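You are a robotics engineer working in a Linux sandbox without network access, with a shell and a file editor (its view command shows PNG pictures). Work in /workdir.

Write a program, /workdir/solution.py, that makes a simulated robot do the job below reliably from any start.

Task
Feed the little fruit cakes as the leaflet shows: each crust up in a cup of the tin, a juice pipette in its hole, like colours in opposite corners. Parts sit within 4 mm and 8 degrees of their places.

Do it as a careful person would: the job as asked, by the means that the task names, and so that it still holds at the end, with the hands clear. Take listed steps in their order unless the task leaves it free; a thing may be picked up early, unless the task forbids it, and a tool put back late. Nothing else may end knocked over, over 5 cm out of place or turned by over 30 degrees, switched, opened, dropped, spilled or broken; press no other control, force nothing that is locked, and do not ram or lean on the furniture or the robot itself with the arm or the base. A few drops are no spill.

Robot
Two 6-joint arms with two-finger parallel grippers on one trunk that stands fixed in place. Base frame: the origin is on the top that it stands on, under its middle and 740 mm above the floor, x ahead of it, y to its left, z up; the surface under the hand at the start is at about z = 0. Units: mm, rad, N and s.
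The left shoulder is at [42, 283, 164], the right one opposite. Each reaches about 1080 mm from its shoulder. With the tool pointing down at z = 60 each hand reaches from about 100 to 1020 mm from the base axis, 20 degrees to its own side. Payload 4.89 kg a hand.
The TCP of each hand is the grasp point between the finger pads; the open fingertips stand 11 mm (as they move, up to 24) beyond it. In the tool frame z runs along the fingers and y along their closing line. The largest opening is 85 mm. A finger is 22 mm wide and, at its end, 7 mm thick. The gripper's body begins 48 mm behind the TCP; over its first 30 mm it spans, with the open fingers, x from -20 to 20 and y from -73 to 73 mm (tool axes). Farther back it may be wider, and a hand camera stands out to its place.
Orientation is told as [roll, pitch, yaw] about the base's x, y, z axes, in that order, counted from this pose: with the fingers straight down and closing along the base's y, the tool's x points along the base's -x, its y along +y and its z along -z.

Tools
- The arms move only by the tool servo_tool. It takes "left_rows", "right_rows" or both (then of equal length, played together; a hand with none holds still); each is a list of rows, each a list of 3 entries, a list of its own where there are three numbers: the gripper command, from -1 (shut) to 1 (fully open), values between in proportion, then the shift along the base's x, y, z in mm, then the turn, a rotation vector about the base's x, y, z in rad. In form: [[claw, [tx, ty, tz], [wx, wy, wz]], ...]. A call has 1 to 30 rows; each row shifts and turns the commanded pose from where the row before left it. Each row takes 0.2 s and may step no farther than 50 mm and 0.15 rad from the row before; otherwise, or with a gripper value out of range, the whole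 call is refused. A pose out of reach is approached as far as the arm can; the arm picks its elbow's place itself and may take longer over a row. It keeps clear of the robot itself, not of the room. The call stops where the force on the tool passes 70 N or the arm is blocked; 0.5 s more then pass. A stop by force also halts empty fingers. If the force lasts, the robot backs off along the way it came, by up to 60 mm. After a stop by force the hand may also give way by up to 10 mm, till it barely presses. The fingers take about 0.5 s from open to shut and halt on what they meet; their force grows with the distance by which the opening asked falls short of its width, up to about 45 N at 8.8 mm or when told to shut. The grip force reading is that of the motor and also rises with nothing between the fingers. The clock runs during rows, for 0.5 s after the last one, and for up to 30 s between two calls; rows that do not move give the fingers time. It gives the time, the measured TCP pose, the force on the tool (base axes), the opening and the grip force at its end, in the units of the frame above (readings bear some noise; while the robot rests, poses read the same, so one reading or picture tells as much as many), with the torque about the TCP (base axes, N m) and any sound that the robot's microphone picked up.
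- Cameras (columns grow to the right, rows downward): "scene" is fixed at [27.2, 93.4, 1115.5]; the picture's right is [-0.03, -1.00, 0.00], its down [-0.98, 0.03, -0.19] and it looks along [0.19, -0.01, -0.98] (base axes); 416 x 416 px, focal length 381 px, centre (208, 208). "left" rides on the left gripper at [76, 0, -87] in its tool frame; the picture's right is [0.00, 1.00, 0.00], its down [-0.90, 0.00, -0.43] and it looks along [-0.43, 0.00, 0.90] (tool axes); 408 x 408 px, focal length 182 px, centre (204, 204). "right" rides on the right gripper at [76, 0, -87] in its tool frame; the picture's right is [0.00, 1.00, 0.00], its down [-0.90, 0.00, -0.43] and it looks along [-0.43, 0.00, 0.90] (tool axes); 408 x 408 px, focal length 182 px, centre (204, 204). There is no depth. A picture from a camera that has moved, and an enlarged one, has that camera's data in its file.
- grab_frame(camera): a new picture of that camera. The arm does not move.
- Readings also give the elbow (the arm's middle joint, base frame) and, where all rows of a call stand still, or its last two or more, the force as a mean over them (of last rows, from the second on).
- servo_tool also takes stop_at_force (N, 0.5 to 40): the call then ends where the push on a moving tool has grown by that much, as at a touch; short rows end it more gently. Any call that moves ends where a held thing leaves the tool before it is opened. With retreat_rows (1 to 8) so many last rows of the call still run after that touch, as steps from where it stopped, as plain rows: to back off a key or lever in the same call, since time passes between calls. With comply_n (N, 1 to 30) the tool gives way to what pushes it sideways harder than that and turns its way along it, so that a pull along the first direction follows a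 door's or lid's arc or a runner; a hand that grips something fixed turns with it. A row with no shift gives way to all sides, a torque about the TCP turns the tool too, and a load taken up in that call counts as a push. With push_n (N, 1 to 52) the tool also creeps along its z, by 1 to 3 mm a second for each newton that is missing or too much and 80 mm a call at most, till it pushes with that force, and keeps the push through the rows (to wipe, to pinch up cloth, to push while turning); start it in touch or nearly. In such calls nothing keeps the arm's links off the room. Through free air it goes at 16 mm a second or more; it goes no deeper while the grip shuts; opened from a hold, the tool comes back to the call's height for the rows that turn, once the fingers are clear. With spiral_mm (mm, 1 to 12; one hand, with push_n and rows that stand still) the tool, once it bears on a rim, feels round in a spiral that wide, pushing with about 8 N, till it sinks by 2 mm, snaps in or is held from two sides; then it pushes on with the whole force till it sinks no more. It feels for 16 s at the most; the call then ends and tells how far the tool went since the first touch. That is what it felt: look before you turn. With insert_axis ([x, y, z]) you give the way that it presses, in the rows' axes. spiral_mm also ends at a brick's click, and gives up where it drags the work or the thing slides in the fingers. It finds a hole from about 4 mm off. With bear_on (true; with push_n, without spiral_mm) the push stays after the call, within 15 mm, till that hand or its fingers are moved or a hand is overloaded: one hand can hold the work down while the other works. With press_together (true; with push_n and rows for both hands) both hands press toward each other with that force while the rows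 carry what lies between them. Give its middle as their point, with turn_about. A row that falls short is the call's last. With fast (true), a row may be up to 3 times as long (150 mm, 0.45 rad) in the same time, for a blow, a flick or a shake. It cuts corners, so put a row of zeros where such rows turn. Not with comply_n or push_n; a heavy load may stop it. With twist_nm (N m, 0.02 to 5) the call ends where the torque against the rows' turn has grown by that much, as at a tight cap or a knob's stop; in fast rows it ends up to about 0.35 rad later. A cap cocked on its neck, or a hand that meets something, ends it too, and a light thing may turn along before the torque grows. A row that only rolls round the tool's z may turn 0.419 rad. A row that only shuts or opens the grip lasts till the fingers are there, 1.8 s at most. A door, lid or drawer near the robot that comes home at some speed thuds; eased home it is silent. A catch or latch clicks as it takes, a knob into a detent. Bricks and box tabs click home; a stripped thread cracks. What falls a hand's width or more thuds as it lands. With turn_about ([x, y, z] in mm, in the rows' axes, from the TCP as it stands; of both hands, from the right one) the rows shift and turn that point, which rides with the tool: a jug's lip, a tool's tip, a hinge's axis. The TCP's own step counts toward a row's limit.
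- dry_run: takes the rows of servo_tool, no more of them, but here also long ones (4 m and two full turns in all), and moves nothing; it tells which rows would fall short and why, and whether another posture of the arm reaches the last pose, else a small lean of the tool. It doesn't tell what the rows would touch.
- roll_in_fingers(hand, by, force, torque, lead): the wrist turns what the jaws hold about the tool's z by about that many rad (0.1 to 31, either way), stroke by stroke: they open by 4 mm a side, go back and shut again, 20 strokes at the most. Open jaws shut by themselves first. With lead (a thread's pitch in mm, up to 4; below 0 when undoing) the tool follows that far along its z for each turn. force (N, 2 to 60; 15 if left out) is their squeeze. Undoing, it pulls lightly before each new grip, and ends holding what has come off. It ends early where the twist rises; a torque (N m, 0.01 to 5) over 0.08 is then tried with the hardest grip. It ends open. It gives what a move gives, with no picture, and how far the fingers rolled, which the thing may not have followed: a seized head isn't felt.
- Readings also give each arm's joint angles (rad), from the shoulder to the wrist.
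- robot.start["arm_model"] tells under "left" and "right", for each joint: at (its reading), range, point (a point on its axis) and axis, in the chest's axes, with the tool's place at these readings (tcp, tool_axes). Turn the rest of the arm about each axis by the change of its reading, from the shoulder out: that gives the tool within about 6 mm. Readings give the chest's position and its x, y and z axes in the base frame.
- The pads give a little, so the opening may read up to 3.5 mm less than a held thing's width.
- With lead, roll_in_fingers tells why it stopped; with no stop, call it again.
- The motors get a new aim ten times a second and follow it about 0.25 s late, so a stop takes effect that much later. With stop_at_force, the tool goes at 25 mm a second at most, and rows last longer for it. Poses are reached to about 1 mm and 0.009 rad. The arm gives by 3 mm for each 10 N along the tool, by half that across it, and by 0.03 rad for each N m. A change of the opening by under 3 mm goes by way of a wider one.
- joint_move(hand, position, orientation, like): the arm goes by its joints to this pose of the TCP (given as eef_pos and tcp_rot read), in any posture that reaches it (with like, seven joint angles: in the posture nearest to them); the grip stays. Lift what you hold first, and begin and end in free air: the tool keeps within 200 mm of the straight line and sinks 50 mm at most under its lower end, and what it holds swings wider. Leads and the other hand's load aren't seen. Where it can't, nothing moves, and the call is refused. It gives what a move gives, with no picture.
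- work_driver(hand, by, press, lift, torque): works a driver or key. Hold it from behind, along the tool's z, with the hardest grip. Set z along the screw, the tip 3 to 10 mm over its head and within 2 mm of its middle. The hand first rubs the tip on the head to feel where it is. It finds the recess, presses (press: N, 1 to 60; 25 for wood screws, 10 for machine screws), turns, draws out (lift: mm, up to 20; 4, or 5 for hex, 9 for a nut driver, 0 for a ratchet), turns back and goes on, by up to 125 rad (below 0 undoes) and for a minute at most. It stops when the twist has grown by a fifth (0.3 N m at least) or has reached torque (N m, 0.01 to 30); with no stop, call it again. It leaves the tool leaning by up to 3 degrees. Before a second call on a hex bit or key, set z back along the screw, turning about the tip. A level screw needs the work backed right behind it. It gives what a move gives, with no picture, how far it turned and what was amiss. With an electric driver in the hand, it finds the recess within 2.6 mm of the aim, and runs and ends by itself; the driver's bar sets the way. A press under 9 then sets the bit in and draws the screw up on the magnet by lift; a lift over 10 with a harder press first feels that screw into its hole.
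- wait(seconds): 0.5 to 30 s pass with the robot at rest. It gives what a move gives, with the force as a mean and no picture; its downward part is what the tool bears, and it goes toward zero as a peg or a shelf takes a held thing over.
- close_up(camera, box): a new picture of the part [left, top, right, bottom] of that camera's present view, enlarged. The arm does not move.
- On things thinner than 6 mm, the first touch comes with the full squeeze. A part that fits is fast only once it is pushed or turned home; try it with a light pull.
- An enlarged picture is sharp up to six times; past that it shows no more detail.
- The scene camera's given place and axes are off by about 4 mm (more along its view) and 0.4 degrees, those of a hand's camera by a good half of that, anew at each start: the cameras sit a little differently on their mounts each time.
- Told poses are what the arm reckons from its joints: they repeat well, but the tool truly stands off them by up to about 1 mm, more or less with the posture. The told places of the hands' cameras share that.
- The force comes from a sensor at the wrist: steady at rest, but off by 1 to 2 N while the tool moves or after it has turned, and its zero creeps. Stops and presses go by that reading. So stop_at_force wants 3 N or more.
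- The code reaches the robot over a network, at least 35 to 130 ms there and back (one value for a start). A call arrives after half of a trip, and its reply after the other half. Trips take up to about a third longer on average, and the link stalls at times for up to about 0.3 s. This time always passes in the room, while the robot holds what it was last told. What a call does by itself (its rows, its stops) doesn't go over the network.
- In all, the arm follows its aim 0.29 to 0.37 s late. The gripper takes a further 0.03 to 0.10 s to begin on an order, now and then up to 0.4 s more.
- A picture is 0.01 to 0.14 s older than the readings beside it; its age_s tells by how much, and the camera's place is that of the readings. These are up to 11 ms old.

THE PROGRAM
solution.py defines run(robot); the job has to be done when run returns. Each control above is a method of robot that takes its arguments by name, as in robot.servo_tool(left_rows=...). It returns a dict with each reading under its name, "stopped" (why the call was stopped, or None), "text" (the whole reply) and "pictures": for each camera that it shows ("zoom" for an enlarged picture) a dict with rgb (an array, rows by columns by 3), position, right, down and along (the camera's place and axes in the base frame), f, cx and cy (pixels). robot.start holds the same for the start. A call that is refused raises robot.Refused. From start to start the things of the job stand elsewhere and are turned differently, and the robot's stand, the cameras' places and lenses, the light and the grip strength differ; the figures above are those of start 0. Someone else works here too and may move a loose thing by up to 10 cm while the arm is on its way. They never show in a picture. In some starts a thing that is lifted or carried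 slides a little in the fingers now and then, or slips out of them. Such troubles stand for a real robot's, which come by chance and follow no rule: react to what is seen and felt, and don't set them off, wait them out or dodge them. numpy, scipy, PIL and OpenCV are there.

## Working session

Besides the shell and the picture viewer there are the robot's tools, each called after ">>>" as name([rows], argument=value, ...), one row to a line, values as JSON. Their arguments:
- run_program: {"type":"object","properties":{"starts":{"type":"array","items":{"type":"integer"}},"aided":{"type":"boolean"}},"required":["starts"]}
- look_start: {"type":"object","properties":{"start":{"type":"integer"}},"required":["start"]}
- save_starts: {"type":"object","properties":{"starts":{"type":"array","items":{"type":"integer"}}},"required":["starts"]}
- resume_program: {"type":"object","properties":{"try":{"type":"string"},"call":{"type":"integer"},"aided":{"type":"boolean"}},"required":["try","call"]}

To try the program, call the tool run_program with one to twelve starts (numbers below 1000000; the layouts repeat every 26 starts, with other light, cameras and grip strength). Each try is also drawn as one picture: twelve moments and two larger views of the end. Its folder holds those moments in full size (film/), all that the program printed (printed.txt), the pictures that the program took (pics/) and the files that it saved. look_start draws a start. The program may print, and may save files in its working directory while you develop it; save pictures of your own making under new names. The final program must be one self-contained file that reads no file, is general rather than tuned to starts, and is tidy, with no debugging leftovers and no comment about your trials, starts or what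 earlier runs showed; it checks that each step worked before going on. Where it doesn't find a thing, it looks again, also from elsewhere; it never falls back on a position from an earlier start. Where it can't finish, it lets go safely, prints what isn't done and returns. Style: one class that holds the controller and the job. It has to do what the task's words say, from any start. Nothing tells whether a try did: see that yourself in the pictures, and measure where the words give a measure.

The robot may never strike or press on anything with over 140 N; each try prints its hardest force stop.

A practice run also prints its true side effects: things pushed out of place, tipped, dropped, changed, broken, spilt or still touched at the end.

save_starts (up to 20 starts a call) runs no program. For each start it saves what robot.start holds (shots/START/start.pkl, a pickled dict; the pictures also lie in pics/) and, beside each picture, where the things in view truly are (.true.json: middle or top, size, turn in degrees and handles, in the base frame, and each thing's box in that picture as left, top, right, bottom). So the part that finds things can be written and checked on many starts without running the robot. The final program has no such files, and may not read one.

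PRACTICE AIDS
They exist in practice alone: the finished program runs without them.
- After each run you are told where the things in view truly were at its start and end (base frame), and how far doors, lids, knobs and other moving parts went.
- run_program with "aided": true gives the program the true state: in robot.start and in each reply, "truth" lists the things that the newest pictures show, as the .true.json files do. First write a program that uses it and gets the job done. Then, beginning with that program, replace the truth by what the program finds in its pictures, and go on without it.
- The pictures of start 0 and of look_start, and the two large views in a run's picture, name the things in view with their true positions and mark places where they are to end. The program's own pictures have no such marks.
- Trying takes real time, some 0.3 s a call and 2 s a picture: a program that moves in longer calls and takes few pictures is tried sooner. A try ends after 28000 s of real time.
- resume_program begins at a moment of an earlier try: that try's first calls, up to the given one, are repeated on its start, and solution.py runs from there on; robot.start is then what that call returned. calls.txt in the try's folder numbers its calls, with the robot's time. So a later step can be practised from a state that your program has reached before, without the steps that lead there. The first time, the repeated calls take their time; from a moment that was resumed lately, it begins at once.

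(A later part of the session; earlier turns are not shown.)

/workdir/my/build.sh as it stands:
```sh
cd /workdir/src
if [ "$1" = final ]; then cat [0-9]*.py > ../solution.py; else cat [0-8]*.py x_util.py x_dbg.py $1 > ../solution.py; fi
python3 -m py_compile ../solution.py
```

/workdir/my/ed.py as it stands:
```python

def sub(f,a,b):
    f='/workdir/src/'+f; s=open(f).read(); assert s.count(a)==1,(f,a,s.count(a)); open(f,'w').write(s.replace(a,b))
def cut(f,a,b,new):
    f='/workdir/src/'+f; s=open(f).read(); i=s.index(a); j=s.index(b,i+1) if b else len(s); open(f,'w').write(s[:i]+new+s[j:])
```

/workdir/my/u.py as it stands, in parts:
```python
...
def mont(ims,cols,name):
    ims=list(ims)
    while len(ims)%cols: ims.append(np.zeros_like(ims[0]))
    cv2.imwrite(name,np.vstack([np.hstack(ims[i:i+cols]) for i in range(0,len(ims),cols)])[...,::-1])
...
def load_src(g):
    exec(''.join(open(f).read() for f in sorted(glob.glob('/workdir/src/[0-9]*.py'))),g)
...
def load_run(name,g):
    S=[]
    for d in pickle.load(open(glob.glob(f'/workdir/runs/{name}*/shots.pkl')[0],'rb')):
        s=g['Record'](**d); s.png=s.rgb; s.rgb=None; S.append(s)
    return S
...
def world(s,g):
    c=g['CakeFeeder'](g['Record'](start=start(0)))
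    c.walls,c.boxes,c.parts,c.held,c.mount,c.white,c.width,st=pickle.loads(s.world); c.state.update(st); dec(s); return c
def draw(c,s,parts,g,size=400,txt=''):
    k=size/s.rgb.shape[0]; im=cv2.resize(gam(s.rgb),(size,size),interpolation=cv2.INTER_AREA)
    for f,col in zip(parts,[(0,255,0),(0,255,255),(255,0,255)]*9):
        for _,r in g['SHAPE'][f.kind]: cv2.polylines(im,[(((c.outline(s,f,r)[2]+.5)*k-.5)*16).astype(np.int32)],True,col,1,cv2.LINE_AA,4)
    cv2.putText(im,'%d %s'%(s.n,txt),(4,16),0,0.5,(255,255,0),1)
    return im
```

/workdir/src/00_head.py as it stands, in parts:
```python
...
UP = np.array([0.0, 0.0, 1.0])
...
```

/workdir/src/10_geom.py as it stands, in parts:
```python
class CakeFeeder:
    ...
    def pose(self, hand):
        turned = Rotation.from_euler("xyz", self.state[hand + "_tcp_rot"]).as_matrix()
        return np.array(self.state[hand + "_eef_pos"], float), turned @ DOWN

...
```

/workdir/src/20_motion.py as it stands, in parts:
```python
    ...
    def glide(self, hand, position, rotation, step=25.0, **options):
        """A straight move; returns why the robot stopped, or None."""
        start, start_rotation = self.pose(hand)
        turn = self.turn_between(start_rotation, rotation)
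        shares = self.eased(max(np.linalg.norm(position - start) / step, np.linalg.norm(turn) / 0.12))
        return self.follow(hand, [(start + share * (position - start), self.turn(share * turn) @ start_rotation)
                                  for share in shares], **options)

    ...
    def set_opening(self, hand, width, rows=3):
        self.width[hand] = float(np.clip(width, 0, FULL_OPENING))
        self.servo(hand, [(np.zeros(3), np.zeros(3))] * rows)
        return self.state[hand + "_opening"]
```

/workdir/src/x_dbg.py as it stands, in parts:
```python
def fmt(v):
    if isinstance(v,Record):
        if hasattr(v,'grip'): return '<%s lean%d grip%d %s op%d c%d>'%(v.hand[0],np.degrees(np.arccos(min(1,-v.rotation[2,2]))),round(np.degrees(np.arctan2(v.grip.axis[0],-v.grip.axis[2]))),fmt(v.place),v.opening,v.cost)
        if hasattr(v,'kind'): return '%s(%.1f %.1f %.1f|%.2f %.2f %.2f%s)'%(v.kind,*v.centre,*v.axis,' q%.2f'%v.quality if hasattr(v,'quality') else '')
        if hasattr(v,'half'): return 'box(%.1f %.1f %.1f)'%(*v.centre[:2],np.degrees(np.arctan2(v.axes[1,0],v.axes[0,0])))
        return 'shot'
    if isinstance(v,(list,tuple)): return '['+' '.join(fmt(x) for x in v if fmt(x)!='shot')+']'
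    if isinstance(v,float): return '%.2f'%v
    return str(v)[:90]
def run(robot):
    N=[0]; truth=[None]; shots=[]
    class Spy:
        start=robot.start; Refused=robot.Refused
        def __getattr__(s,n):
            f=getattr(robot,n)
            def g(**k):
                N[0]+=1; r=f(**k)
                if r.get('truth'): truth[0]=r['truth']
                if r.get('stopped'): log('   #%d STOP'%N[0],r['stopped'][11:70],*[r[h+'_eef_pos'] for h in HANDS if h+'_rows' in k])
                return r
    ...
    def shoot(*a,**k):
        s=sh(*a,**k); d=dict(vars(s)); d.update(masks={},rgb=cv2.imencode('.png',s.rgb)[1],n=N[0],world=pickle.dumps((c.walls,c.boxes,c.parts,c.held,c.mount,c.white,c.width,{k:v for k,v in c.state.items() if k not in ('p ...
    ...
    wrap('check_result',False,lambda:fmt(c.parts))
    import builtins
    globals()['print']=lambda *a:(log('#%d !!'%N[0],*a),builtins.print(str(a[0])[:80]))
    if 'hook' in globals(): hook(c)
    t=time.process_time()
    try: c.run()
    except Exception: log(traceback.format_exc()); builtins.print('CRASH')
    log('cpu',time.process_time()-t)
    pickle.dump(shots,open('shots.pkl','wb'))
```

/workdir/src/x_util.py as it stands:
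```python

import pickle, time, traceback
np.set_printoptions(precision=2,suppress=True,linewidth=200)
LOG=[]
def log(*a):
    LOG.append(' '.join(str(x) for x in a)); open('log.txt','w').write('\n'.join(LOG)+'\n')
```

>>> run_program(starts=[26,29,9,32,36,41], aided=true)

```text
start 26: the program ran to its end; ended at 701 s after 439 calls; force stops 0; side effects: none; picture: runs/011_start26/film.png
truly, at the start (base frame, mm): four cup tin middle [325.0, 124.0, 14.0], turned -83.0 degrees; apple juice pipette middle [184.0, -33.0, 37.0], turned -94.0 degrees; little fruit cake middle [175.0, 154.0, 25.0], turned -127.0 degrees; grape juice pipette middle [228.0, -36.0, 37.0], turned -94.0 degrees; little fruit cake middle [413.0, 306.0, 26.0], turned -109.0 degrees; apple juice pipette middle [316.0, -40.0, 37.0], turned -94.0 degrees; little fruit cake middle [299.0, 484.0, 33.0], turned 117.0 degrees; grape juice pipette middle [271.0, -39.0, 37.0], turned -94.0 degrees; cake feeding leaflet middle [597.0, 173.0, 133.0], turned -88.0 degrees; cooling board middle [265.0, 372.0, 9.0], turned -94.0 degrees
truly, at the end (base frame, mm): four cup tin middle [325.0, 124.0, 14.0], turned -83.0 degrees; little fruit cake middle [278.0, 161.0, 27.0], turned -52.0 degrees; apple juice pipette middle [372.0, 88.0, 55.0], turned -64.0 degrees; little fruit cake middle [362.0, 171.0, 27.0], turned -112.0 degrees; grape juice pipette middle [444.0, 499.0, 7.0], turned 58.0 degrees; little fruit cake middle [290.0, 78.0, 27.0], turned -2.0 degrees; apple juice pipette middle [279.0, 161.0, 55.0], turned -64.0 degrees; little fruit cake middle [373.0, 88.0, 27.0], turned 15.0 degrees; grape juice pipette middle [361.0, 170.0, 55.0], turned -64.0 degrees
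Looking again: the grape could not be put in its place.
Looking again: the grape could not be put in its place.
Looking again: the grape could not be put in its place.
Looking again: the grape could not be put in its place.
Not done: grape in the near right cup.

start 29: the program ran to its end; ended at 596 s after 367 calls; force stops 0; side effects: feed cake2 on the floor; picture: runs/011_start29/film.png
truly, at the start (base frame, mm): four cup tin middle [286.0, 25.0, 14.0], turned -92.0 degrees; little fruit cake middle [182.0, 342.0, 33.0], turned 119.0 degrees; little fruit cake middle [131.0, 205.0, 43.0], turned -6.0 degrees; little fruit cake middle [-2.0, 255.0, 25.0], turned -72.0 degrees; apple juice pipette middle [264.0, -124.0, 37.0], turned -69.0 degrees; little fruit cake middle [267.0, 315.0, 25.0], turned 88.0 degrees; grape juice pipette middle [223.0, -141.0, 37.0], turned -69.0 degrees; cake feeding leaflet middle [530.0, 123.0, 133.0], turned -101.0 degrees
truly, at the end (base frame, mm): four cup tin middle [286.0, 25.0, 14.0], turned -92.0 degrees; little fruit cake middle [243.0, -15.0, 27.0], turned -75.0 degrees; apple juice pipette middle [140.0, -172.0, 37.0], turned -69.0 degrees; little fruit cake middle [330.0, 66.0, 27.0], turned 54.0 degrees; grape juice pipette middle [182.0, -156.0, 37.0], turned -69.0 degrees; little fruit cake middle [-1099.0, -166.0, -714.0], turned 58.0 degrees; apple juice pipette middle [264.0, -124.0, 37.0], turned -69.0 degrees; little fruit cake middle [328.0, -19.0, 27.0], turned 42.0 degrees; grape juice pipette middle [223.0, -141.0, 37.0], turned -69.0 degrees
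Looking again: the hand fell short of its aim.
Looking again: stopped in row 10 (left hand): the held thing left the tool; the 
Looking again: no loose cake is in sight.
Looking again: no loose cake is in sight.
Not done: cake in the near left cup, apple in the near left cup, apple in the fa

start 9: the program ran to its end; ended at 575 s after 365 calls; force stops 0; side effects: none; picture: runs/011_start9/film.png
truly, at the start (base frame, mm): four cup tin middle [349.0, 74.0, 14.0], turned -101.0 degrees; little fruit cake middle [176.0, 86.0, 25.0], turned -15.0 degrees; apple juice pipette middle [227.0, -83.0, 37.0], turned -114.0 degrees; little fruit cake middle [206.0, 435.0, 25.0], turned 132.0 degrees; grape juice pipette middle [268.0, -101.0, 37.0], turned -114.0 degrees; little fruit cake middle [366.0, 250.0, 33.0], turned -104.0 degrees; apple juice pipette middle [349.0, -136.0, 37.0], turned -114.0 degrees; little fruit cake middle [215.0, 302.0, 43.0], turned 94.0 degrees; grape juice pipette middle [308.0, -119.0, 37.0], turned -114.0 degrees; cake feeding leaflet middle [587.0, 78.0, 133.0], turned -87.0 degrees; cooling board middle [261.0, 309.0, 9.0], turned -99.0 degrees; pipette rack middle [289.0, -110.0, 15.0], turned -114.0 degrees
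truly, at the end (base frame, mm): four cup tin middle [350.0, 74.0, 14.0], turned -101.0 degrees; little fruit cake middle [400.0, 106.0, 27.0], turned 15.0 degrees; apple juice pipette middle [316.0, 124.0, 55.0], turned -101.0 degrees; little fruit cake middle [383.0, 25.0, 27.0], turned -78.0 degrees; grape juice pipette middle [472.0, 233.0, 7.0], turned 177.0 degrees; little fruit cake middle [301.0, 42.0, 27.0], turned -126.0 degrees; apple juice pipette middle [383.0, 24.0, 55.0], turned -99.0 degrees; little fruit cake middle [316.0, 124.0, 27.0], turned 19.0 degrees; grape juice pipette middle [399.0, 106.0, 55.0], turned -85.0 degrees
Looking again: the grape could not be put in its place.
Looking again: the grape could not be put in its place.
Looking again: the grape could not be put in its place.
Looking again: the grape could not be put in its place.
Not done: grape in the near right cup.

start 32: the program ran to its end; ended at 369 s after 228 calls; force stops 0; side effects: none; picture: runs/011_start32/film.png
truly, at the start (base frame, mm): four cup tin middle [354.0, -24.0, 14.0], turned -87.0 degrees; little fruit cake middle [335.0, 129.0, 26.0], turned 95.0 degrees; apple juice pipette middle [269.0, -189.0, 37.0], turned -76.0 degrees; little fruit cake middle [178.0, 1.0, 25.0], turned -73.0 degrees; grape juice pipette middle [312.0, -178.0, 37.0], turned -76.0 degrees; little fruit cake middle [166.0, -119.0, 25.0], turned 70.0 degrees; apple juice pipette middle [398.0, -156.0, 37.0], turned -76.0 degrees; little fruit cake middle [273.0, 272.0, 43.0], turned -144.0 degrees; grape juice pipette middle [355.0, -168.0, 37.0], turned -76.0 degrees; cake feeding leaflet middle [585.0, 79.0, 133.0], turned -96.0 degrees
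truly, at the end (base frame, mm): four cup tin middle [354.0, -24.0, 14.0], turned -87.0 degrees; little fruit cake middle [311.0, 15.0, 27.0], turned -13.0 degrees; apple juice pipette middle [399.0, -63.0, 55.0], turned -62.0 degrees; little fruit cake middle [394.0, 20.0, 27.0], turned -59.0 degrees; grape juice pipette middle [314.0, -68.0, 55.0], turned -95.0 degrees; little fruit cake middle [314.0, -67.0, 27.0], turned 84.0 degrees; apple juice pipette middle [311.0, 16.0, 55.0], turned -77.0 degrees; little fruit cake middle [398.0, -63.0, 27.0], turned 156.0 degrees; grape juice pipette middle [393.0, 19.0, 55.0], turned -46.0 degrees
Done: four cakes in the tin, each with its pipette.

start 36: the program ran to its end; ended at 458 s after 272 calls; force stops 0; side effects: none; picture: runs/011_start36/film.png
truly, at the start (base frame, mm): four cup tin middle [312.0, 86.0, 14.0], turned -87.0 degrees; little fruit cake middle [334.0, 495.0, 25.0], turned -137.0 degrees; apple juice pipette middle [232.0, -101.0, 37.0], turned -96.0 degrees; little fruit cake middle [165.0, 206.0, 25.0], turned -127.0 degrees; little fruit cake middle [313.0, 248.0, 43.0], turned 179.0 degrees; apple juice pipette middle [363.0, -113.0, 37.0], turned -96.0 degrees; little fruit cake middle [436.0, 446.0, 26.0], turned -24.0 degrees; grape juice pipette middle [319.0, -110.0, 37.0], turned -96.0 degrees; cake feeding leaflet middle [581.0, 23.0, 133.0], turned -100.0 degrees; cooling board middle [336.0, 323.0, 9.0], turned -96.0 degrees; pipette rack middle [298.0, -108.0, 15.0], turned -96.0 degrees
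truly, at the end (base frame, mm): four cup tin middle [312.0, 86.0, 14.0], turned -87.0 degrees; little fruit cake middle [269.0, 127.0, 27.0], turned -121.0 degrees; apple juice pipette middle [268.0, 126.0, 55.0], turned -66.0 degrees; little fruit cake middle [353.0, 131.0, 27.0], turned -112.0 degrees; grape juice pipette middle [273.0, 41.0, 55.0], turned -81.0 degrees; little fruit cake middle [358.0, 45.0, 27.0], turned 164.0 degrees; apple juice pipette middle [358.0, 44.0, 55.0], turned -80.0 degrees; little fruit cake middle [273.0, 42.0, 27.0], turned -149.0 degrees; grape juice pipette middle [353.0, 131.0, 55.0], turned -67.0 degrees
Done: four cakes in the tin, each with its pipette.

start 41: the program ran to its end; ended at 454 s after 282 calls; force stops 0; side effects: none; picture: runs/011_start41/film.png
truly, at the start (base frame, mm): four cup tin middle [286.0, 27.0, 14.0], turned -87.0 degrees; little fruit cake middle [309.0, 364.0, 25.0], turned -80.0 degrees; apple juice pipette middle [163.0, -123.0, 37.0], turned -126.0 degrees; little fruit cake middle [110.0, 94.0, 25.0], turned 107.0 degrees; grape juice pipette middle [199.0, -149.0, 37.0], turned -126.0 degrees; little fruit cake middle [117.0, 1.0, 25.0], turned -113.0 degrees; apple juice pipette middle [271.0, -200.0, 37.0], turned -126.0 degrees; little fruit cake middle [374.0, 374.0, 26.0], turned -68.0 degrees; grape juice pipette middle [234.0, -175.0, 37.0], turned -126.0 degrees; cake feeding leaflet middle [519.0, -13.0, 133.0], turned -89.0 degrees; cooling board middle [253.0, 225.0, 9.0], turned -90.0 degrees; pipette rack middle [218.0, -162.0, 15.0], turned -126.0 degrees
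truly, at the end (base frame, mm): four cup tin middle [286.0, 27.0, 14.0], turned -87.0 degrees; little fruit cake middle [331.0, -12.0, 27.0], turned -155.0 degrees; apple juice pipette middle [242.0, 66.0, 55.0], turned -106.0 degrees; little fruit cake middle [248.0, -19.0, 27.0], turned 122.0 degrees; grape juice pipette middle [326.0, 71.0, 55.0], turned -36.0 degrees; little fruit cake middle [327.0, 71.0, 27.0], turned -87.0 degrees; apple juice pipette middle [331.0, -12.0, 55.0], turned -114.0 degrees; little fruit cake middle [243.0, 65.0, 27.0], turned 118.0 degrees; grape juice pipette middle [248.0, -19.0, 55.0], turned -154.0 degrees
Looking again: stopped in row 10 (left hand): the force on the tool changed by a
Done: four cakes in the tin, each with its pipette.
```

```bash
cd /workdir; cat > my/lg <<'E'
#!/bin/bash
grep -v "fit_box\|survey \[\|fit_mount" /workdir/runs/$1/log.txt | sed 's/ t[0-9]* */ /; s/-> None//; s/\[left\] *//; s/row [0-9]* (\(left\|right\) hand): the force on the tool changed by[a-z ]*/touch /; s/look_at_load/load/; s/\([ |-]\)0\./\1./g' | cut -c1-${2:-190}
E
chmod +x my/lg; my/lg 011_start26 | grep -A42 "recognise .grape" | head -48; echo; my/lg 011_start29 | sed -n '5,48p'; echo; my/lg 011_start41 | grep -B4 -A6 '!!'
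```

```text
#224 recognise [grape [] [272. -39.  55.]] -> grape(272.8 -37.6 37.5|.00 -.00 1.00 q0.89) 
#224 pick [<l lean0 grip0 grape(272.8 -37.6 37.5|.00 -.00 1.00 q0.89) op35 c58>]
#226 confirm [left grape(272.8 -37.9 37.5|-.00 -.00 1.00 q0.91)] -> True q0.91
#231 load grape(0.2 -.1 29.1|-.01 .01 -1.00) q0.98 true [ .54 -.14 30.1 ] tilt 1/1
#231 place [<l lean0 grip-1 grape(361.3 171.1 55.0|.00 .00 1.00) op35 c128>]
#233 confirm [left cake(361.2 171.5 27.0|.00 -.00 1.00 q0.87)] -> True q0.87
#236 load grape(0.3 .0 29.0|-.02 -.00 -1.00) q0.88 true [ .33 -.54 30.79] tilt 1/0
#239 load grape(0.3 .1 29.1|-.02 -.00 -1.00) q0.85 true [ .43  .43 30.7 ] tilt 1/0
   #242 STOP row 18 (left hand): he force on the tool changed by as muc [361.2, 170.8, 85.6]
#246 confirm [left grape(361.7 172.6 55.0|.00 .00 1.00 q0.27)] -> True q0.27
#250 recognise [grape [] [227. -36.  55.]] -> grape(228.8 -34.9 37.1|.00 .00 1.00 q0.93) 
#250 pick [<l lean0 grip0 grape(228.8 -34.9 37.1|.00 .00 1.00 q0.93) op35 c55>]
#252 confirm [left grape(228.6 -34.8 37.1|.00 .00 1.00 q0.91)] -> True q0.91
#257 load grape(0.4 .3 28.5|-.02 -.02 -1.00) q0.88 true [ .02  .29 29.9 ] tilt 0/1
#257 place [<l lean1 grip-1 grape(290.2 77.8 55.0|.00 .00 1.00) op35 c117>]
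#259 confirm [left cake(289.7 77.6 27.0|.00 -.00 1.00 q0.86)] -> True q0.86
#262 load grape(0.3 .3 28.6|-.02 -.01 -1.00) q0.73 true [ .51  .26 29.7 ] tilt 2/0
#265 load grape(-1.7 .4 29.4|.13 -.02 -.99) q0.68 true [ .11  .71 29.69] tilt 1/8
#267 load grape(0.5 .2 28.0|-.01 -.01 -1.00) q0.83 true [ .61  .01 30.  ] tilt 1/0
#267 place [<l lean0 grip0 grape(289.7 77.6 55.0|.00 .00 1.00) op35 c82>]
#268 confirm [left cake(289.6 77.7 27.0|.00 -.00 1.00 q0.87)] -> True q0.87
#270 load grape(0.6 .3 27.6|-.01 -.02 -1.00) q0.74 true [ .15  .83 29.79] tilt 1/0
#272 load grape(-1.3 .4 28.6|.13 -.02 -.99) q0.69 true [-.05  .18 29.7 ] tilt 1/7
#274 load grape(1.1 .2 27.5|-.01 -.01 -1.00) q0.86 true [ .35  .67 29.49] tilt 1/0
#274 place [<l lean0 grip0 grape(289.6 77.6 55.0|.00 .00 1.00) op35 c88>]
#275 confirm [left cake(289.7 77.5 27.0|.00 -.00 1.00 q0.86)] -> True q0.86
#278 load grape(-.6 .2 27.9|.13 -.01 -.99) q0.75 true [ .81  .56 30.49] tilt 1/7
#280 load grape(1.6 .2 26.5|.00 -.01 -1.00) q0.83 true [ .21  .15 29.5 ] tilt 1/0
#280 place [<l lean0 grip0 grape(289.7 77.5 55.0|.00 .00 1.00) op35 c105>]
#282 confirm [left cake(289.8 77.5 27.0|.00 -.00 1.00 q0.87)] -> True q0.87
#284 load grape(1.8 .2 25.2|-.01 -.01 -1.00) q0.76 true [ .85  .02 29.51] tilt 1/0
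#286 load grape(1.8 .2 25.2|-.01 -.01 -1.00) q0.68 true [ .37  .41 29.5 ] tilt 1/0
   #287 STOP row 17 (left hand): he force on the tool changed by as muc [289.5, 78.8, 85.0]
#289 load grape(1.8 .1 25.5|-.01 -.01 -1.00) q0.91 true [ .67  .71 29.59] tilt 1/0
#289 !! Looking again: he grape could not be put in its place.
#313 survey   (754, 718) tinbox(324.8 124.1 7.5) boardbox(264.2 371.8 -3.6) rackbox(250.6 -36.9 -3.7) leafletbox(571.4 170.4 2.0) c[290  78  27]! c[361 171  27]! c[372  88  27]! c[278 161  2
#314 load grape(1.8 .3 25.4|-.01 -.02 -1.00) q0.87 true [ .55  .5  29.9 ] tilt 0/1
#314 place [<l lean1 grip-1 grape(289.8 77.4 55.0|.00 .00 1.00) op35 c226>]
#316 confirm [left cake(289.4 78.6 27.0|-.00 -.00 1.00 q0.87)] -> True q0.87
#318 load grape(1.8 .2 25.7|-.02 -.01 -1.00) q0.93 true [ .48 -.02 29.2 ] tilt 2/0
#321 load grape(1.9 .1 26.3|-.02 -.01 -1.00) q0.93 true [ .64 -.16 30.4 ] tilt 1/0
   #323 STOP row 17 (left hand): he force on the tool changed by as muc [290.1, 79.1, 84.9]
#325 load grape(1.9 .1 26.3|-.02 -.01 -1.00) q0.47 true [ .42 -.55 29.5 ] tilt 1/0
#325 place [<l lean0 grip-1 grape(289.4 78.5 55.0|.00 .00 1.00) op35 c109>]
#326 confirm [left cake(290.0 78.5 27.0|-.00 -.00 1.00 q0.90)] -> True q0.90
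#328 load grape(1.9 .1 25.9|-.02 -.01 -1.00) q0.94 true [ .29 -.2  30.2 ] tilt 1/0
#330 load grape(1.8 .0 25.7|-.02 -.00 -1.00) q0.93 true [ .49  .12 30.  ] tilt 1/0
   #331 STOP row 17 (left hand): he force on the tool changed by as muc [290.9, 78.9, 84.7]

#53 recognise [cake [] [179. 345.  25.]] -> cake(181.7 341.3 33.4|.15 .43 .89 q0.82) 
#53 pick [<l lean0 grip0 cake(267.1 314.7 25.5|-.01 .00 1.00 q0.83) op75 c58>]
#55 confirm [left cake(267.2 315.3 25.5|-.01 .00 1.00 q0.94)] -> True q0.94
#60 load cake(0.5 .1 26.5|-.00 -.01 -1.00) q0.76 true [ .8   .25 26.09] tilt 0/0
#60 place [<l lean0 grip0 cake(327.3 -18.3 27.0|.00 .00 1.00) op75 c202>]
#64 load cake(0.4 .3 26.9|-.00 -.01 -1.00) q0.82 true [ .19  .92 26.59] tilt 0/0
#67 load cake(0.3 .2 26.9|-.00 -.01 -1.00) q0.87 true [ .2   .92 26.19] tilt 1/0
   #68 STOP row 19 (left hand): he force on the tool changed by as muc [328.2, -19.1, 54.0]
#72 confirm [left cake(327.8 -18.8 27.0|-.00 .00 1.00 q0.84)] -> True q0.84
#72 pick [<l lean14 grip15 cake(130.5 204.4 42.9|-.01 -.01 1.00 q0.90) op75 c228>]
#74 confirm [left cake(130.8 205.0 42.9|-.01 -.01 1.00 q0.99)] -> True q0.99
#79 load cake(-4.0 .4 24.9|.26 .00 -.97) q0.80 true [-3.79 -.27 25.35] tilt 0/0
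#79 place [<l lean15 grip15 cake(329.4 65.3 27.0|.00 .00 1.00) op75 c261>]
#83 load cake(-3.6 -.3 24.7|.26 .00 -.97) q0.76 true [-3.86 -.12 24.96] tilt 1/0
#85 load cake(-3.5 -.0 24.5|.26 .00 -.97) q0.75 true [-3.84 -.04 25.07] tilt 1/0
   #87 STOP row 18 (left hand): he force on the tool changed by as muc [330.6, 68.0, 52.3]
#91 confirm [left cake(329.2 65.4 27.0|-.00 -.00 1.00 q0.74)] -> True q0.74
#91 pick [<l lean24 grip45 cake(181.7 341.3 33.4|.15 .43 .89 q0.82) op75 c482>]
#93 confirm [left cake(182.7 341.6 33.5|.15 .43 .89 q0.88)] -> True q0.88
#94 !! Looking again: he hand fell short of its aim.
#120 survey   (706, 614) tinbox(286.1 24.5 -1.8) boardbox(126.5 240.1 -20.1) rackbox(202.5 -147.8 20.3) leafletbox(502.2 127.1 -11.0) c[179 342  25] c[ -3 255  25]! c[328 -19  27]! c[329  65
#124 recognise [cake [] [179. 342.  25.]] -> cake(182.0 341.2 33.6|.16 .41 .90 q0.79) 
#124 pick [<l lean25 grip-45 cake(182.0 341.2 33.6|.16 .41 .90 q0.79) op75 c405>]
#126 confirm [left cake(182.2 340.8 33.6|.16 .41 .90 q0.86)] -> True q0.86
#131 load cake(15.6 -.1 23.1|-.71 -.01 -.70) q0.86 true [15.35 -.5  24.08] tilt 28/26
#131 place [<l lean45 grip-45 cake(242.8 -16.2 27.0|.00 .00 1.00) op75 c553>]
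#136 load cake(14.3 .7 24.3|-.66 -.00 -.75) q0.88 true [14.36  .32 24.4 ] tilt 4/4
#138 load cake(14.3 .8 24.5|-.64 -.00 -.77) q0.80 true [14.11  .38 24.35] tilt 1/1
#140 load cake(14.4 .7 24.8|-.65 -.01 -.76) q0.87 true [13.81  1.18 24.61] tilt 1/0
#140 place [<l lean40 grip-41 cake(242.3 -14.4 27.0|.00 .00 1.00) op75 c360>]
#144 load cake(13.4 .6 24.7|-.61 -.00 -.79) q0.88 true [13.42  .38 24.74] tilt 3/3
#146 load cake(13.3 .5 24.9|-.60 -.00 -.80) q0.85 true [13.41  1.09 24.39] tilt 1/0
   #147 STOP row 18 (left hand): he force on the tool changed by as muc [242.0, -10.1, 54.9]
#151 confirm [left cake(242.2 -14.2 27.0|.00 .00 1.00 q0.87)] -> True q0.87
#151 pick [<l lean45 grip45 cake(-2.5 254.5 25.4|.00 -.00 1.00 q0.85) op75 c670>]
#153 confirm [left cake(-1.8 254.5 25.4|.00 -.00 1.00 q0.94)] -> True q0.94
   #157 STOP row 10 (left hand): he held thing left the tool; the comma [0.2, 250.1, 169.9]
#157 !! Looking again: stopped in row 10 (left hand): he held thing left the tool; the commanded pose is now the measured one.
#266 survey   (706, 614) tinbox(285.9 24.4 -1.7) boardbox(126.6 240.5 -20.0) rackbox(202.4 -148.0 20.3) leafletbox(502.2 127.1 -11.0) c[328 -19  27]! c[329  65  27]! c[242 -14  27]! a[ 140 -
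#266 !! Looking again: no loose cake is in sight.
#365 survey   (706, 614) tinbox(286.2 24.7 -1.6) boardbox(126.7 240.3 -19.8) rackbox(202.9 -147.7 20.7) leafletbox(502.2 127.1 -11.0) c[329  65  27]! c[242 -14  27]! c[328 -19  27]! a[ 140 -
#365 !! Looking again: no loose cake is in sight.
#367 !! Not done: cake in he near left cup, apple in the near left cup, apple in the far right cup, grape in the far left cup, grape in the near right cup.
cpu 142.10781176

#90 confirm [left cake(326.1 71.4 27.0|-.00 -.00 1.00 q0.88)] -> True q0.88
#90 pick [<l lean15 grip15 cake(110.5 94.3 25.1|.00 -.00 1.00 q0.92) op75 c176>]
#92 confirm [left cake(110.7 94.2 25.1|-.00 -.00 1.00 q0.97)] -> True q0.97
   #94 STOP row 10 (left hand): he force on the tool changed by as muc [113.2, 94.0, 57.9]
#94 !! Looking again: stopped in row 10 (left hand): he force on the tool changed by as much as was asked; the commanded pose now lies on the row's line, as far along as the tool got.
#120 survey   (706, 618) tinbox(285.9 27.0 3.1) boardbox(253.1 225.5 .3) rackbox(217.4 -161.8 -35.9) leafletbox(491.4 -20.0 .0) c[128  24  25] c[374 374  27]! c[332 -12  27]! c[326  71  27]!
#124 recognise [cake [] [128.  24.  25.]] -> cake(130.7 24.1 25.2|.00 .00 1.00 q0.89) 
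#124 pick [<l lean0 grip0 cake(130.7 24.1 25.2|.00 .00 1.00 q0.89) op75 c37>]
#126 confirm [left cake(130.6 23.8 25.2|.00 .00 1.00 q0.97)] -> True q0.97
#131 load cake(0.1 .3 25.5|.01 -.01 -1.00) q0.87 true [ .45 -.02 25.  ] tilt 0/0
#131 place [<l lean0 grip1 cake(246.3 -17.2 27.0|.00 .00 1.00) op75 c108>]
--
#272 load grape(-7.6 -.2 40.8|.01 .01 -1.00) q0.79 true [-5.85  .44 40.04] tilt 1/0
   #273 STOP row 19 (left hand): he force on the tool changed by as muc [253.5, -19.3, 95.3]
#277 confirm [left grape(248.2 -18.2 55.0|.00 -.00 1.00 q0.64)] -> True q0.64
#281 check_result []  [cake(331.5 -12.2 26.5|.00 -.00 1.00 q0.62) cake(328.0 71.4 26.4|.00 .01 1.00 q0.51) cake(248.4 -18.5 26.3|.00 .00 1.00 q0.67) cake(244.0 65.5 26.4|.01 .01 1.00 q0.60) 
#282 !! Done: four cakes in he tin, each with its pipette.
cpu 33.022197595
```

```bash
cd /workdir; sed -n '150,160p' runs/011_start29/calls.txt | cut -c1-300; sed -n '92,96p' runs/011_start29/calls.txt | cut -c1-300;  sed -n '92,96p' runs/011_start41/calls.txt | cut -c1-300; my/lg 011_start41 | tail -42 | head -36; cd my; cat > v3.py <<'E'
from u import *
import sys
load_src(globals()); G=globals(); ims=[]
size=int(sys.argv[1]); cols=int(sys.argv[2])
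for a in sys.argv[3:]:
    if '_' in a: S={s.n:s for s in load_run(a,G)}; continue
    lo,hi=map(int,(a+'-'+a).split('-')[:2])
    for n in sorted(k for k in S if lo<=k<=hi):
        s=S[n]; c=world(s,G); P=[p for p in c.parts if (p.centre-s.position)@s.axes[:,2]>30]
        for h,l in c.held.items():
            if l: p,R=c.pose(h); P=[Record(kind=l.kind,centre=p+R@l.centre,axis=R@l.axis)]+P
        ims.append(draw(c,s,P,G,size))
mont(ims,cols,'/tmp/a.png')
E
python3 v3.py 360 3 011_start26 246 262 265 011_start29 93 153 011_start41 92
```

```text
150 244.9 s servo_tool
151 245.0 s close_up
152 250.9 s servo_tool
153 251.1 s close_up
154 253.1 s servo_tool
155 256.2 s servo_tool
156 257.8 s servo_tool
157 261.0 s servo_tool
158 262.5 s servo_tool
159 266.9 s servo_tool
160 267.0 s grab_frame
92 159.0 s servo_tool
93 159.1 s close_up
94 160.7 s servo_tool
95 162.5 s servo_tool
96 164.0 s servo_tool
92 148.3 s close_up
93 150.2 s servo_tool
94 152.9 s servo_tool
95 155.0 s servo_tool
96 156.5 s servo_tool
#189 load apple(0.9 .1 30.6|-.05 -.00 -1.00) q0.94 true [ .24  .17 33.72] tilt 1/0
#192 load apple(0.9 .1 30.6|-.05 -.00 -1.00) q0.58 true [-.5   .12 33.68] tilt 1/0
   #194 STOP row 17 (left hand): he force on the tool changed by as muc [242.6, 66.2, 88.5]
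#198 confirm [left apple(242.0 66.1 55.0|-.00 .00 1.00 q0.60)] -> True q0.60
#202 recognise [apple [] [ 272. -213.    8.]] -> apple(271.6 -199.7 38.4|.00 .04 1.00 q0.84) 
#202 pick [<l lean2 grip0 apple(271.6 -199.7 38.4|.00 .04 1.00 q0.84) op35 c84>]
#204 confirm [left apple(271.3 -200.0 38.4|.00 .03 1.00 q0.87)] -> True q0.87
#209 load apple(0.5 -.0 29.5|-.03 .00 -1.00) q0.91 true [ .71  .54 31.24] tilt 2/3
#209 place [<l lean1 grip-2 apple(331.7 -12.3 55.0|.00 .00 1.00) op35 c115>]
#211 confirm [left cake(331.8 -12.4 27.0|.00 -.00 1.00 q0.93)] -> True q0.93
#213 load apple(0.4 -.0 28.8|-.03 .00 -1.00) q0.91 true [ .77  .68 31.49] tilt 2/0
#215 load apple(0.5 .0 29.3|-.03 -.00 -1.00) q0.81 true [ .13  .27 31.01] tilt 2/0
   #216 STOP row 17 (left hand): he force on the tool changed by as muc [331.8, -12.7, 86.1]
#220 confirm [left apple(331.3 -10.8 55.0|-.00 -.00 1.00 q0.67)] -> True q0.67
#224 recognise [grape [] [ 200. -150.   55.]] -> grape(200.7 -148.4 37.7|-.01 -.00 1.00 q0.88) 
#224 pick [<l lean14 grip-15 grape(200.7 -148.4 37.7|-.01 -.00 1.00 q0.88) op35 c227>]
#226 confirm [left grape(200.7 -148.7 37.7|-.01 -.00 1.00 q0.92)] -> True q0.92
#231 load grape(5.4 -.3 36.5|-.30 .02 -.95) q0.79 true [ 5.58 -.55 38.78] tilt 1/2
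#231 place [<l lean17 grip-17 grape(326.1 71.4 55.0|.00 .00 1.00) op35 c158>]
#233 confirm [left cake(326.1 71.1 27.0|-.00 -.00 1.00 q0.91)] -> True q0.91
#236 load grape(5.1 -.2 36.0|-.30 .01 -.96) q0.94 true [ 6.12 -.46 38.64] tilt 2/0
#239 load grape(5.2 -.2 36.4|-.29 .01 -.96) q0.97 true [ 5.86 -.47 38.58] tilt 2/0
   #242 STOP row 17 (left hand): he force on the tool changed by as muc [320.5, 69.2, 93.2]
#246 confirm [left grape(326.6 71.0 55.0|-.00 -.00 1.00 q0.47)] -> True q0.47
#250 recognise [grape [] [ 233. -186.   22.]] -> grape(235.9 -174.8 38.0|-.00 .01 1.00 q0.68) 
#250 pick [<l lean0 grip0 grape(235.9 -174.8 38.0|-.00 .01 1.00 q0.68) op35 c286>]
#252 confirm [left grape(235.7 -174.7 38.0|.00 .01 1.00 q0.94)] -> True q0.94
#257 load grape(-5.5 -.1 38.4|-.03 .01 -1.00) q0.94 true [-5.8   .15 40.2 ] tilt 0/1
#257 place [<l lean1 grip-2 grape(246.9 -18.0 55.0|.00 .00 1.00) op35 c60>]
#259 confirm [left cake(246.9 -17.8 27.0|-.00 .00 1.00 q0.89)] -> True q0.89
#261 load grape(-5.5 -.1 38.4|-.03 .01 -1.00) q0.64 true [-5.93  .24 40.79] tilt 1/0
#263 load grape(-10.0 -.4 42.6|.16 .02 -.99) q0.69 true [-5.77 -.21 40.08] tilt 1/10
#265 load grape(-7.7 -.3 41.2|.01 .01 -1.00) q0.76 true [-6.26  .72 40.04] tilt 2/2
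#265 place [<l lean1 grip1 grape(246.8 -17.8 55.0|.00 .00 1.00) op35 c9>]
#267 confirm [left cake(246.9 -17.8 27.0|.00 .00 1.00 q0.86)] -> True q0.86
#270 load grape(-7.7 -.3 41.2|.01 .01 -1.00) q0.51 true [-5.56  .41 39.84] tilt 1/0
```

View /tmp/a.png

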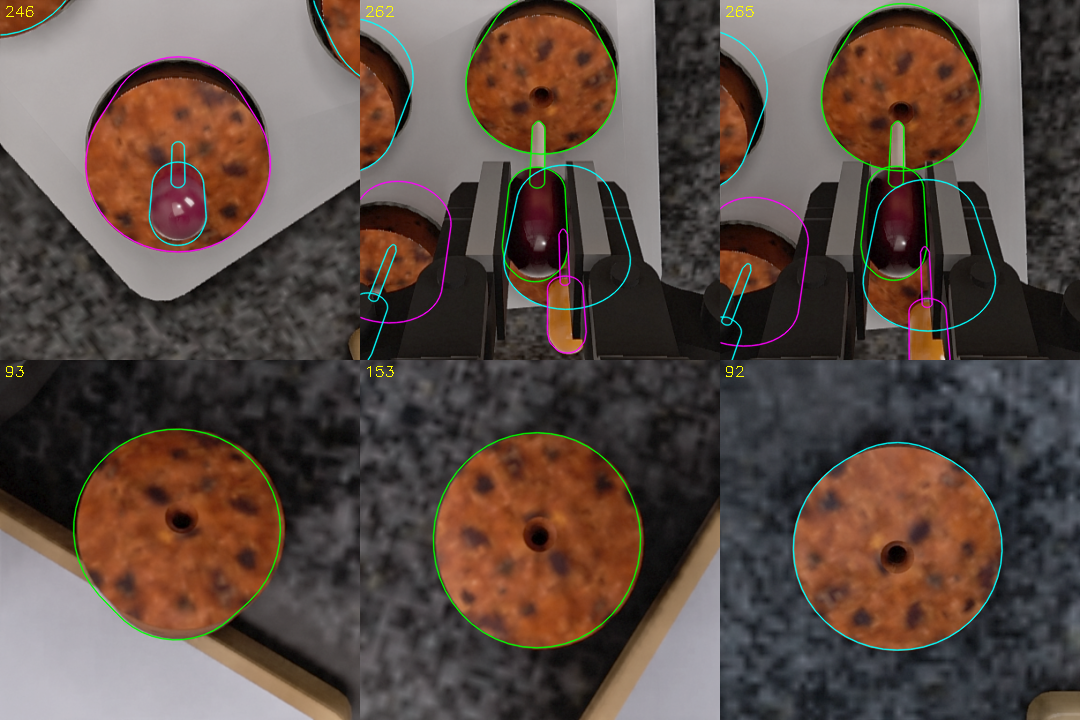

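View /workdir/runs/011_start29/film.png

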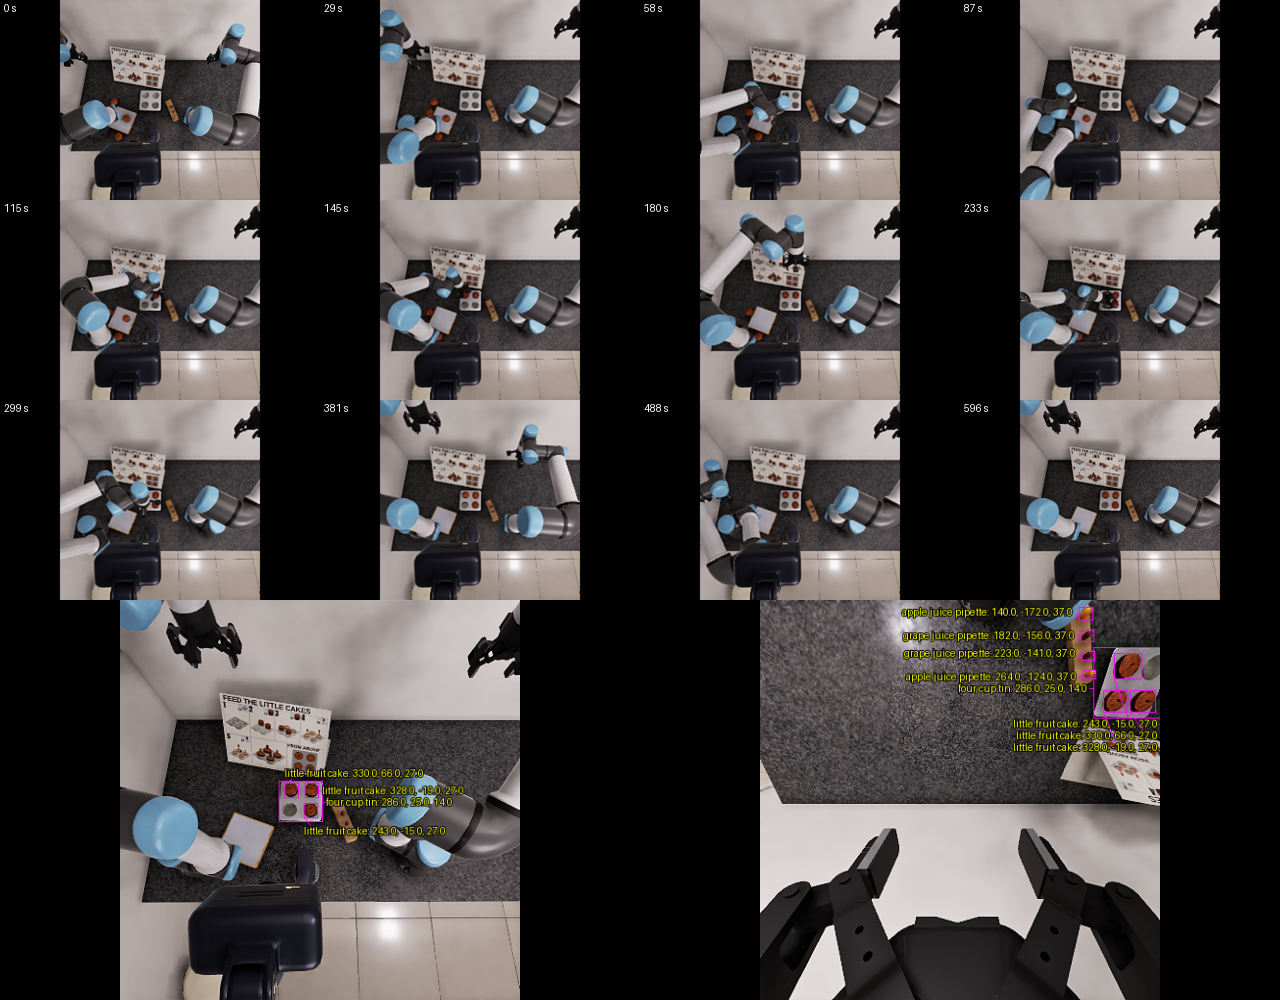

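```bash
cd /workdir/my; cat > e6.py <<'E'
from ed import *
sub('x_dbg.py',"                if r.get('truth')","                trace.append((N[0],n,k,{a:b for a,b in r.items() if a!='pictures'}))\n                if r.get('truth')")
sub('x_dbg.py',"shots=[]\n","shots=[]; trace=[]\n")
sub('x_dbg.py',"    pickle.dump(shots,","    pickle.dump(trace,open('trace.pkl','wb'))\n    pickle.dump(shots,")
sub('x_dbg.py',"grip%d %s op%d c%d>'%(","grip%d%s %s op%d c%d>'%(")
sub('x_dbg.py',"-v.grip.axis[2]))),fmt(v.place)","-v.grip.axis[2]))),v.grip.centre.round().astype(int),fmt(v.place)")
E
python3 e6.py; sed -i 's/s\/ t\[0-9\]\* \*\/ \/;/s\/ t[0-9][0-9]* *\/ \/;/' lg; cat > ../src/h1.py <<'E'
def hook(c):
    def go():
        def show():
            t=[t for t in c.state['truth'] if 'fruit' in t['name']]; p=c.pose('left')[0]
            t=min(t,key=lambda t:np.linalg.norm(p-t['centre'])); log(c.state['time'],p,c.state['left_tcp_rot'],c.state['left_opening'],c.state['left_grip_force'],c.state['left_contact_force'],t['centre'],t['tilt'],(t['centre']-p)@c.pose('left')[1])
        c.width['left']=c.state['left_opening']; c.shoot('left'); c.state.update(c.robot.wait(seconds=0.5)); show()
        c.shoot('scene'); c.set_opening('left',47.5); show(); c.shoot('left')
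        p,R=c.pose('left')
        for z in (5,15,30,60,90,120):
            c.glide('left',p+z*UP,R,step=18.); show()
        c.shoot('left')
    c.run=go
E
bash build.sh h1.py
```

```text
(no output)
```

>>> resume_program(try="011_start29", call=155, aided=true)

```text
start 29: the program ran to its end; ended at 271 s after 15 calls; force stops 0; side effects: feed cake2 on the floor; picture: runs/012_start29/film.png
truly, at the start (base frame, mm): four cup tin middle [286.0, 25.0, 14.0], turned -92.0 degrees; little fruit cake middle [182.0, 342.0, 33.0], turned 119.0 degrees; little fruit cake middle [131.0, 205.0, 43.0], turned -6.0 degrees; little fruit cake middle [-2.0, 255.0, 25.0], turned -72.0 degrees; apple juice pipette middle [264.0, -124.0, 37.0], turned -69.0 degrees; little fruit cake middle [267.0, 315.0, 25.0], turned 88.0 degrees; grape juice pipette middle [223.0, -141.0, 37.0], turned -69.0 degrees; cake feeding leaflet middle [530.0, 123.0, 133.0], turned -101.0 degrees
truly, at the end (base frame, mm): four cup tin middle [286.0, 25.0, 14.0], turned -92.0 degrees; little fruit cake middle [243.0, -15.0, 27.0], turned -75.0 degrees; apple juice pipette middle [140.0, -172.0, 37.0], turned -69.0 degrees; little fruit cake middle [330.0, 66.0, 27.0], turned 54.0 degrees; grape juice pipette middle [182.0, -156.0, 37.0], turned -69.0 degrees; apple juice pipette middle [264.0, -124.0, 37.0], turned -69.0 degrees; little fruit cake middle [328.0, -19.0, 27.0], turned 42.0 degrees; grape juice pipette middle [223.0, -141.0, 37.0], turned -69.0 degrees; cooling board middle [127.0, 242.0, 9.0], turned -110.0 degrees
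```

```bash
cd /workdir; cat runs/012_start29/log.txt | cut -c1-200; cd my; python3 - <<'E'
import pickle
T=pickle.load(open('../runs/012_start29/trace.pkl','rb'))
for n,f,k,r in T:
    if r.get('stopped'): print(r['text'][:900]); print(r.keys())
E
```

```text
258.9 [ -0.2 248.9  53.1] [0.002, 0.787, -1.309] 75.3 0.1 [0.0, -0.4, 0.8] [-2.0, 255.0, 25.0] 0 [-15.41  -0.21  24.34]
260.6 [ -0.2 248.7  53.3] [0.002, 0.787, -1.309] 54.9 16.3 [0.3, -0.9, 1.2] [-2.0, 255.0, 25.0] 0 [-15.42  -0.16  24.62]
262.2 [ -0.2 248.9  57.9] [0.002, 0.787, -1.309] 54.9 17.3 [-0.4, -0.5, -0.9] [-2.0, 255.0, 30.0] 0 [-15.27  -0.21  24.2 ]
263.8 [ -0.4 249.2  68.7] [0.002, 0.787, -1.309] 54.9 17.0 [0.4, -0.4, -1.0] [-2.0, 256.0, 40.0] 0 [-15.4    0.16  25.21]
265.3 [  0.4 248.4  83.5] [0.002, 0.787, -1.309] 54.9 17.0 [0.4, -0.1, -1.1] [-1.0, 255.0, 55.0] 0 [-15.43   0.31  24.89]
267.1 [ -0.6 248.5 112.9] [0.002, 0.787, -1.309] 54.9 17.0 [-0.1, -0.4, -1.5] [-2.0, 255.0, 85.0] 0 [-15.07   0.28  24.4 ]
268.8 [ -0.3 248.7 142.9] [0.002, 0.787, -1.309] 54.9 16.6 [-0.1, -0.5, -0.9] [-2.0, 255.0, 115.0] 0 [-15.15  -0.06  24.32]
   #11 STOP row 5 (left hand): the held thing left the tool; the comman [-0.4, 249.1, 173.8]
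270.9 [ -0.4 249.1 173.8] [0.002, 0.782, -1.309] 47.9 0.1 [0.5, -0.4, -0.6] [243.0, -15.0, 27.0] 0 [-329.14  166.99 -119.67]
cpu 0.10419827699999995
time: 270.9
left_eef_pos: [-0.4, 249.1, 173.8]
left_tcp_rot: [0.002, 0.782, -1.309]
left_contact_force: [0.5, -0.4, -0.6]
left_wrist_torque: [0.09, 0.06, 0.0]
left_opening: 47.9
left_grip_force: 0.1
left_joint angles: [1.211, -0.293, 0.0, 2.271, 1.199, 1.642, -0.07]
left_elbow: [10.1, 533.0, 570.9]
right_eef_pos: [439.8, -480.4, 560.1]
right_tcp_rot: [0.004, 0.002, 0.0]
right_contact_force: [-1.1, 0.1, 0.1]
right_wrist_torque: [-0.03, -0.15, 0.02]
right_opening: 85.1
right_grip_force: 0.1
right_joint angles: [-0.515, -0.152, 0.0, 1.131, 0.976, 1.569, -0.515]
right_elbow: [7.9, -382.0, 584.0]
left joints allow a turn about the tool's z of: [2.967, -3.142]
chest position: [-0.1, -0.2, 164.1]
chest axes: [[1.0, 0.0, 0.0], [0.0, 1.0, 0.0], [0.0, 0.0, 1.0]]
heard: thud, thud, thud, thud
stopped in row 5 (left hand): the held thing left the tool; the commanded pose is now the measured one
dict_keys(['stopped', 'text', 'time', 'left_eef_pos', 'left_tcp_rot', 'left_contact_force', 'left_wrist_torque', 'left_opening', 'left_grip_force', 'left_joint angles', 'left_elbow', 'right_eef_pos', 'right_tcp_rot', 'right_contact_force', 'right_wrist_torque', 'right_opening', 'right_grip_force', 'right_joint angles', 'right_elbow', "left joints allow a turn about the tool's z of", 'chest position', 'chest axes', 'heard', 'stopped in row 5 (left hand)', 'truth'])
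```

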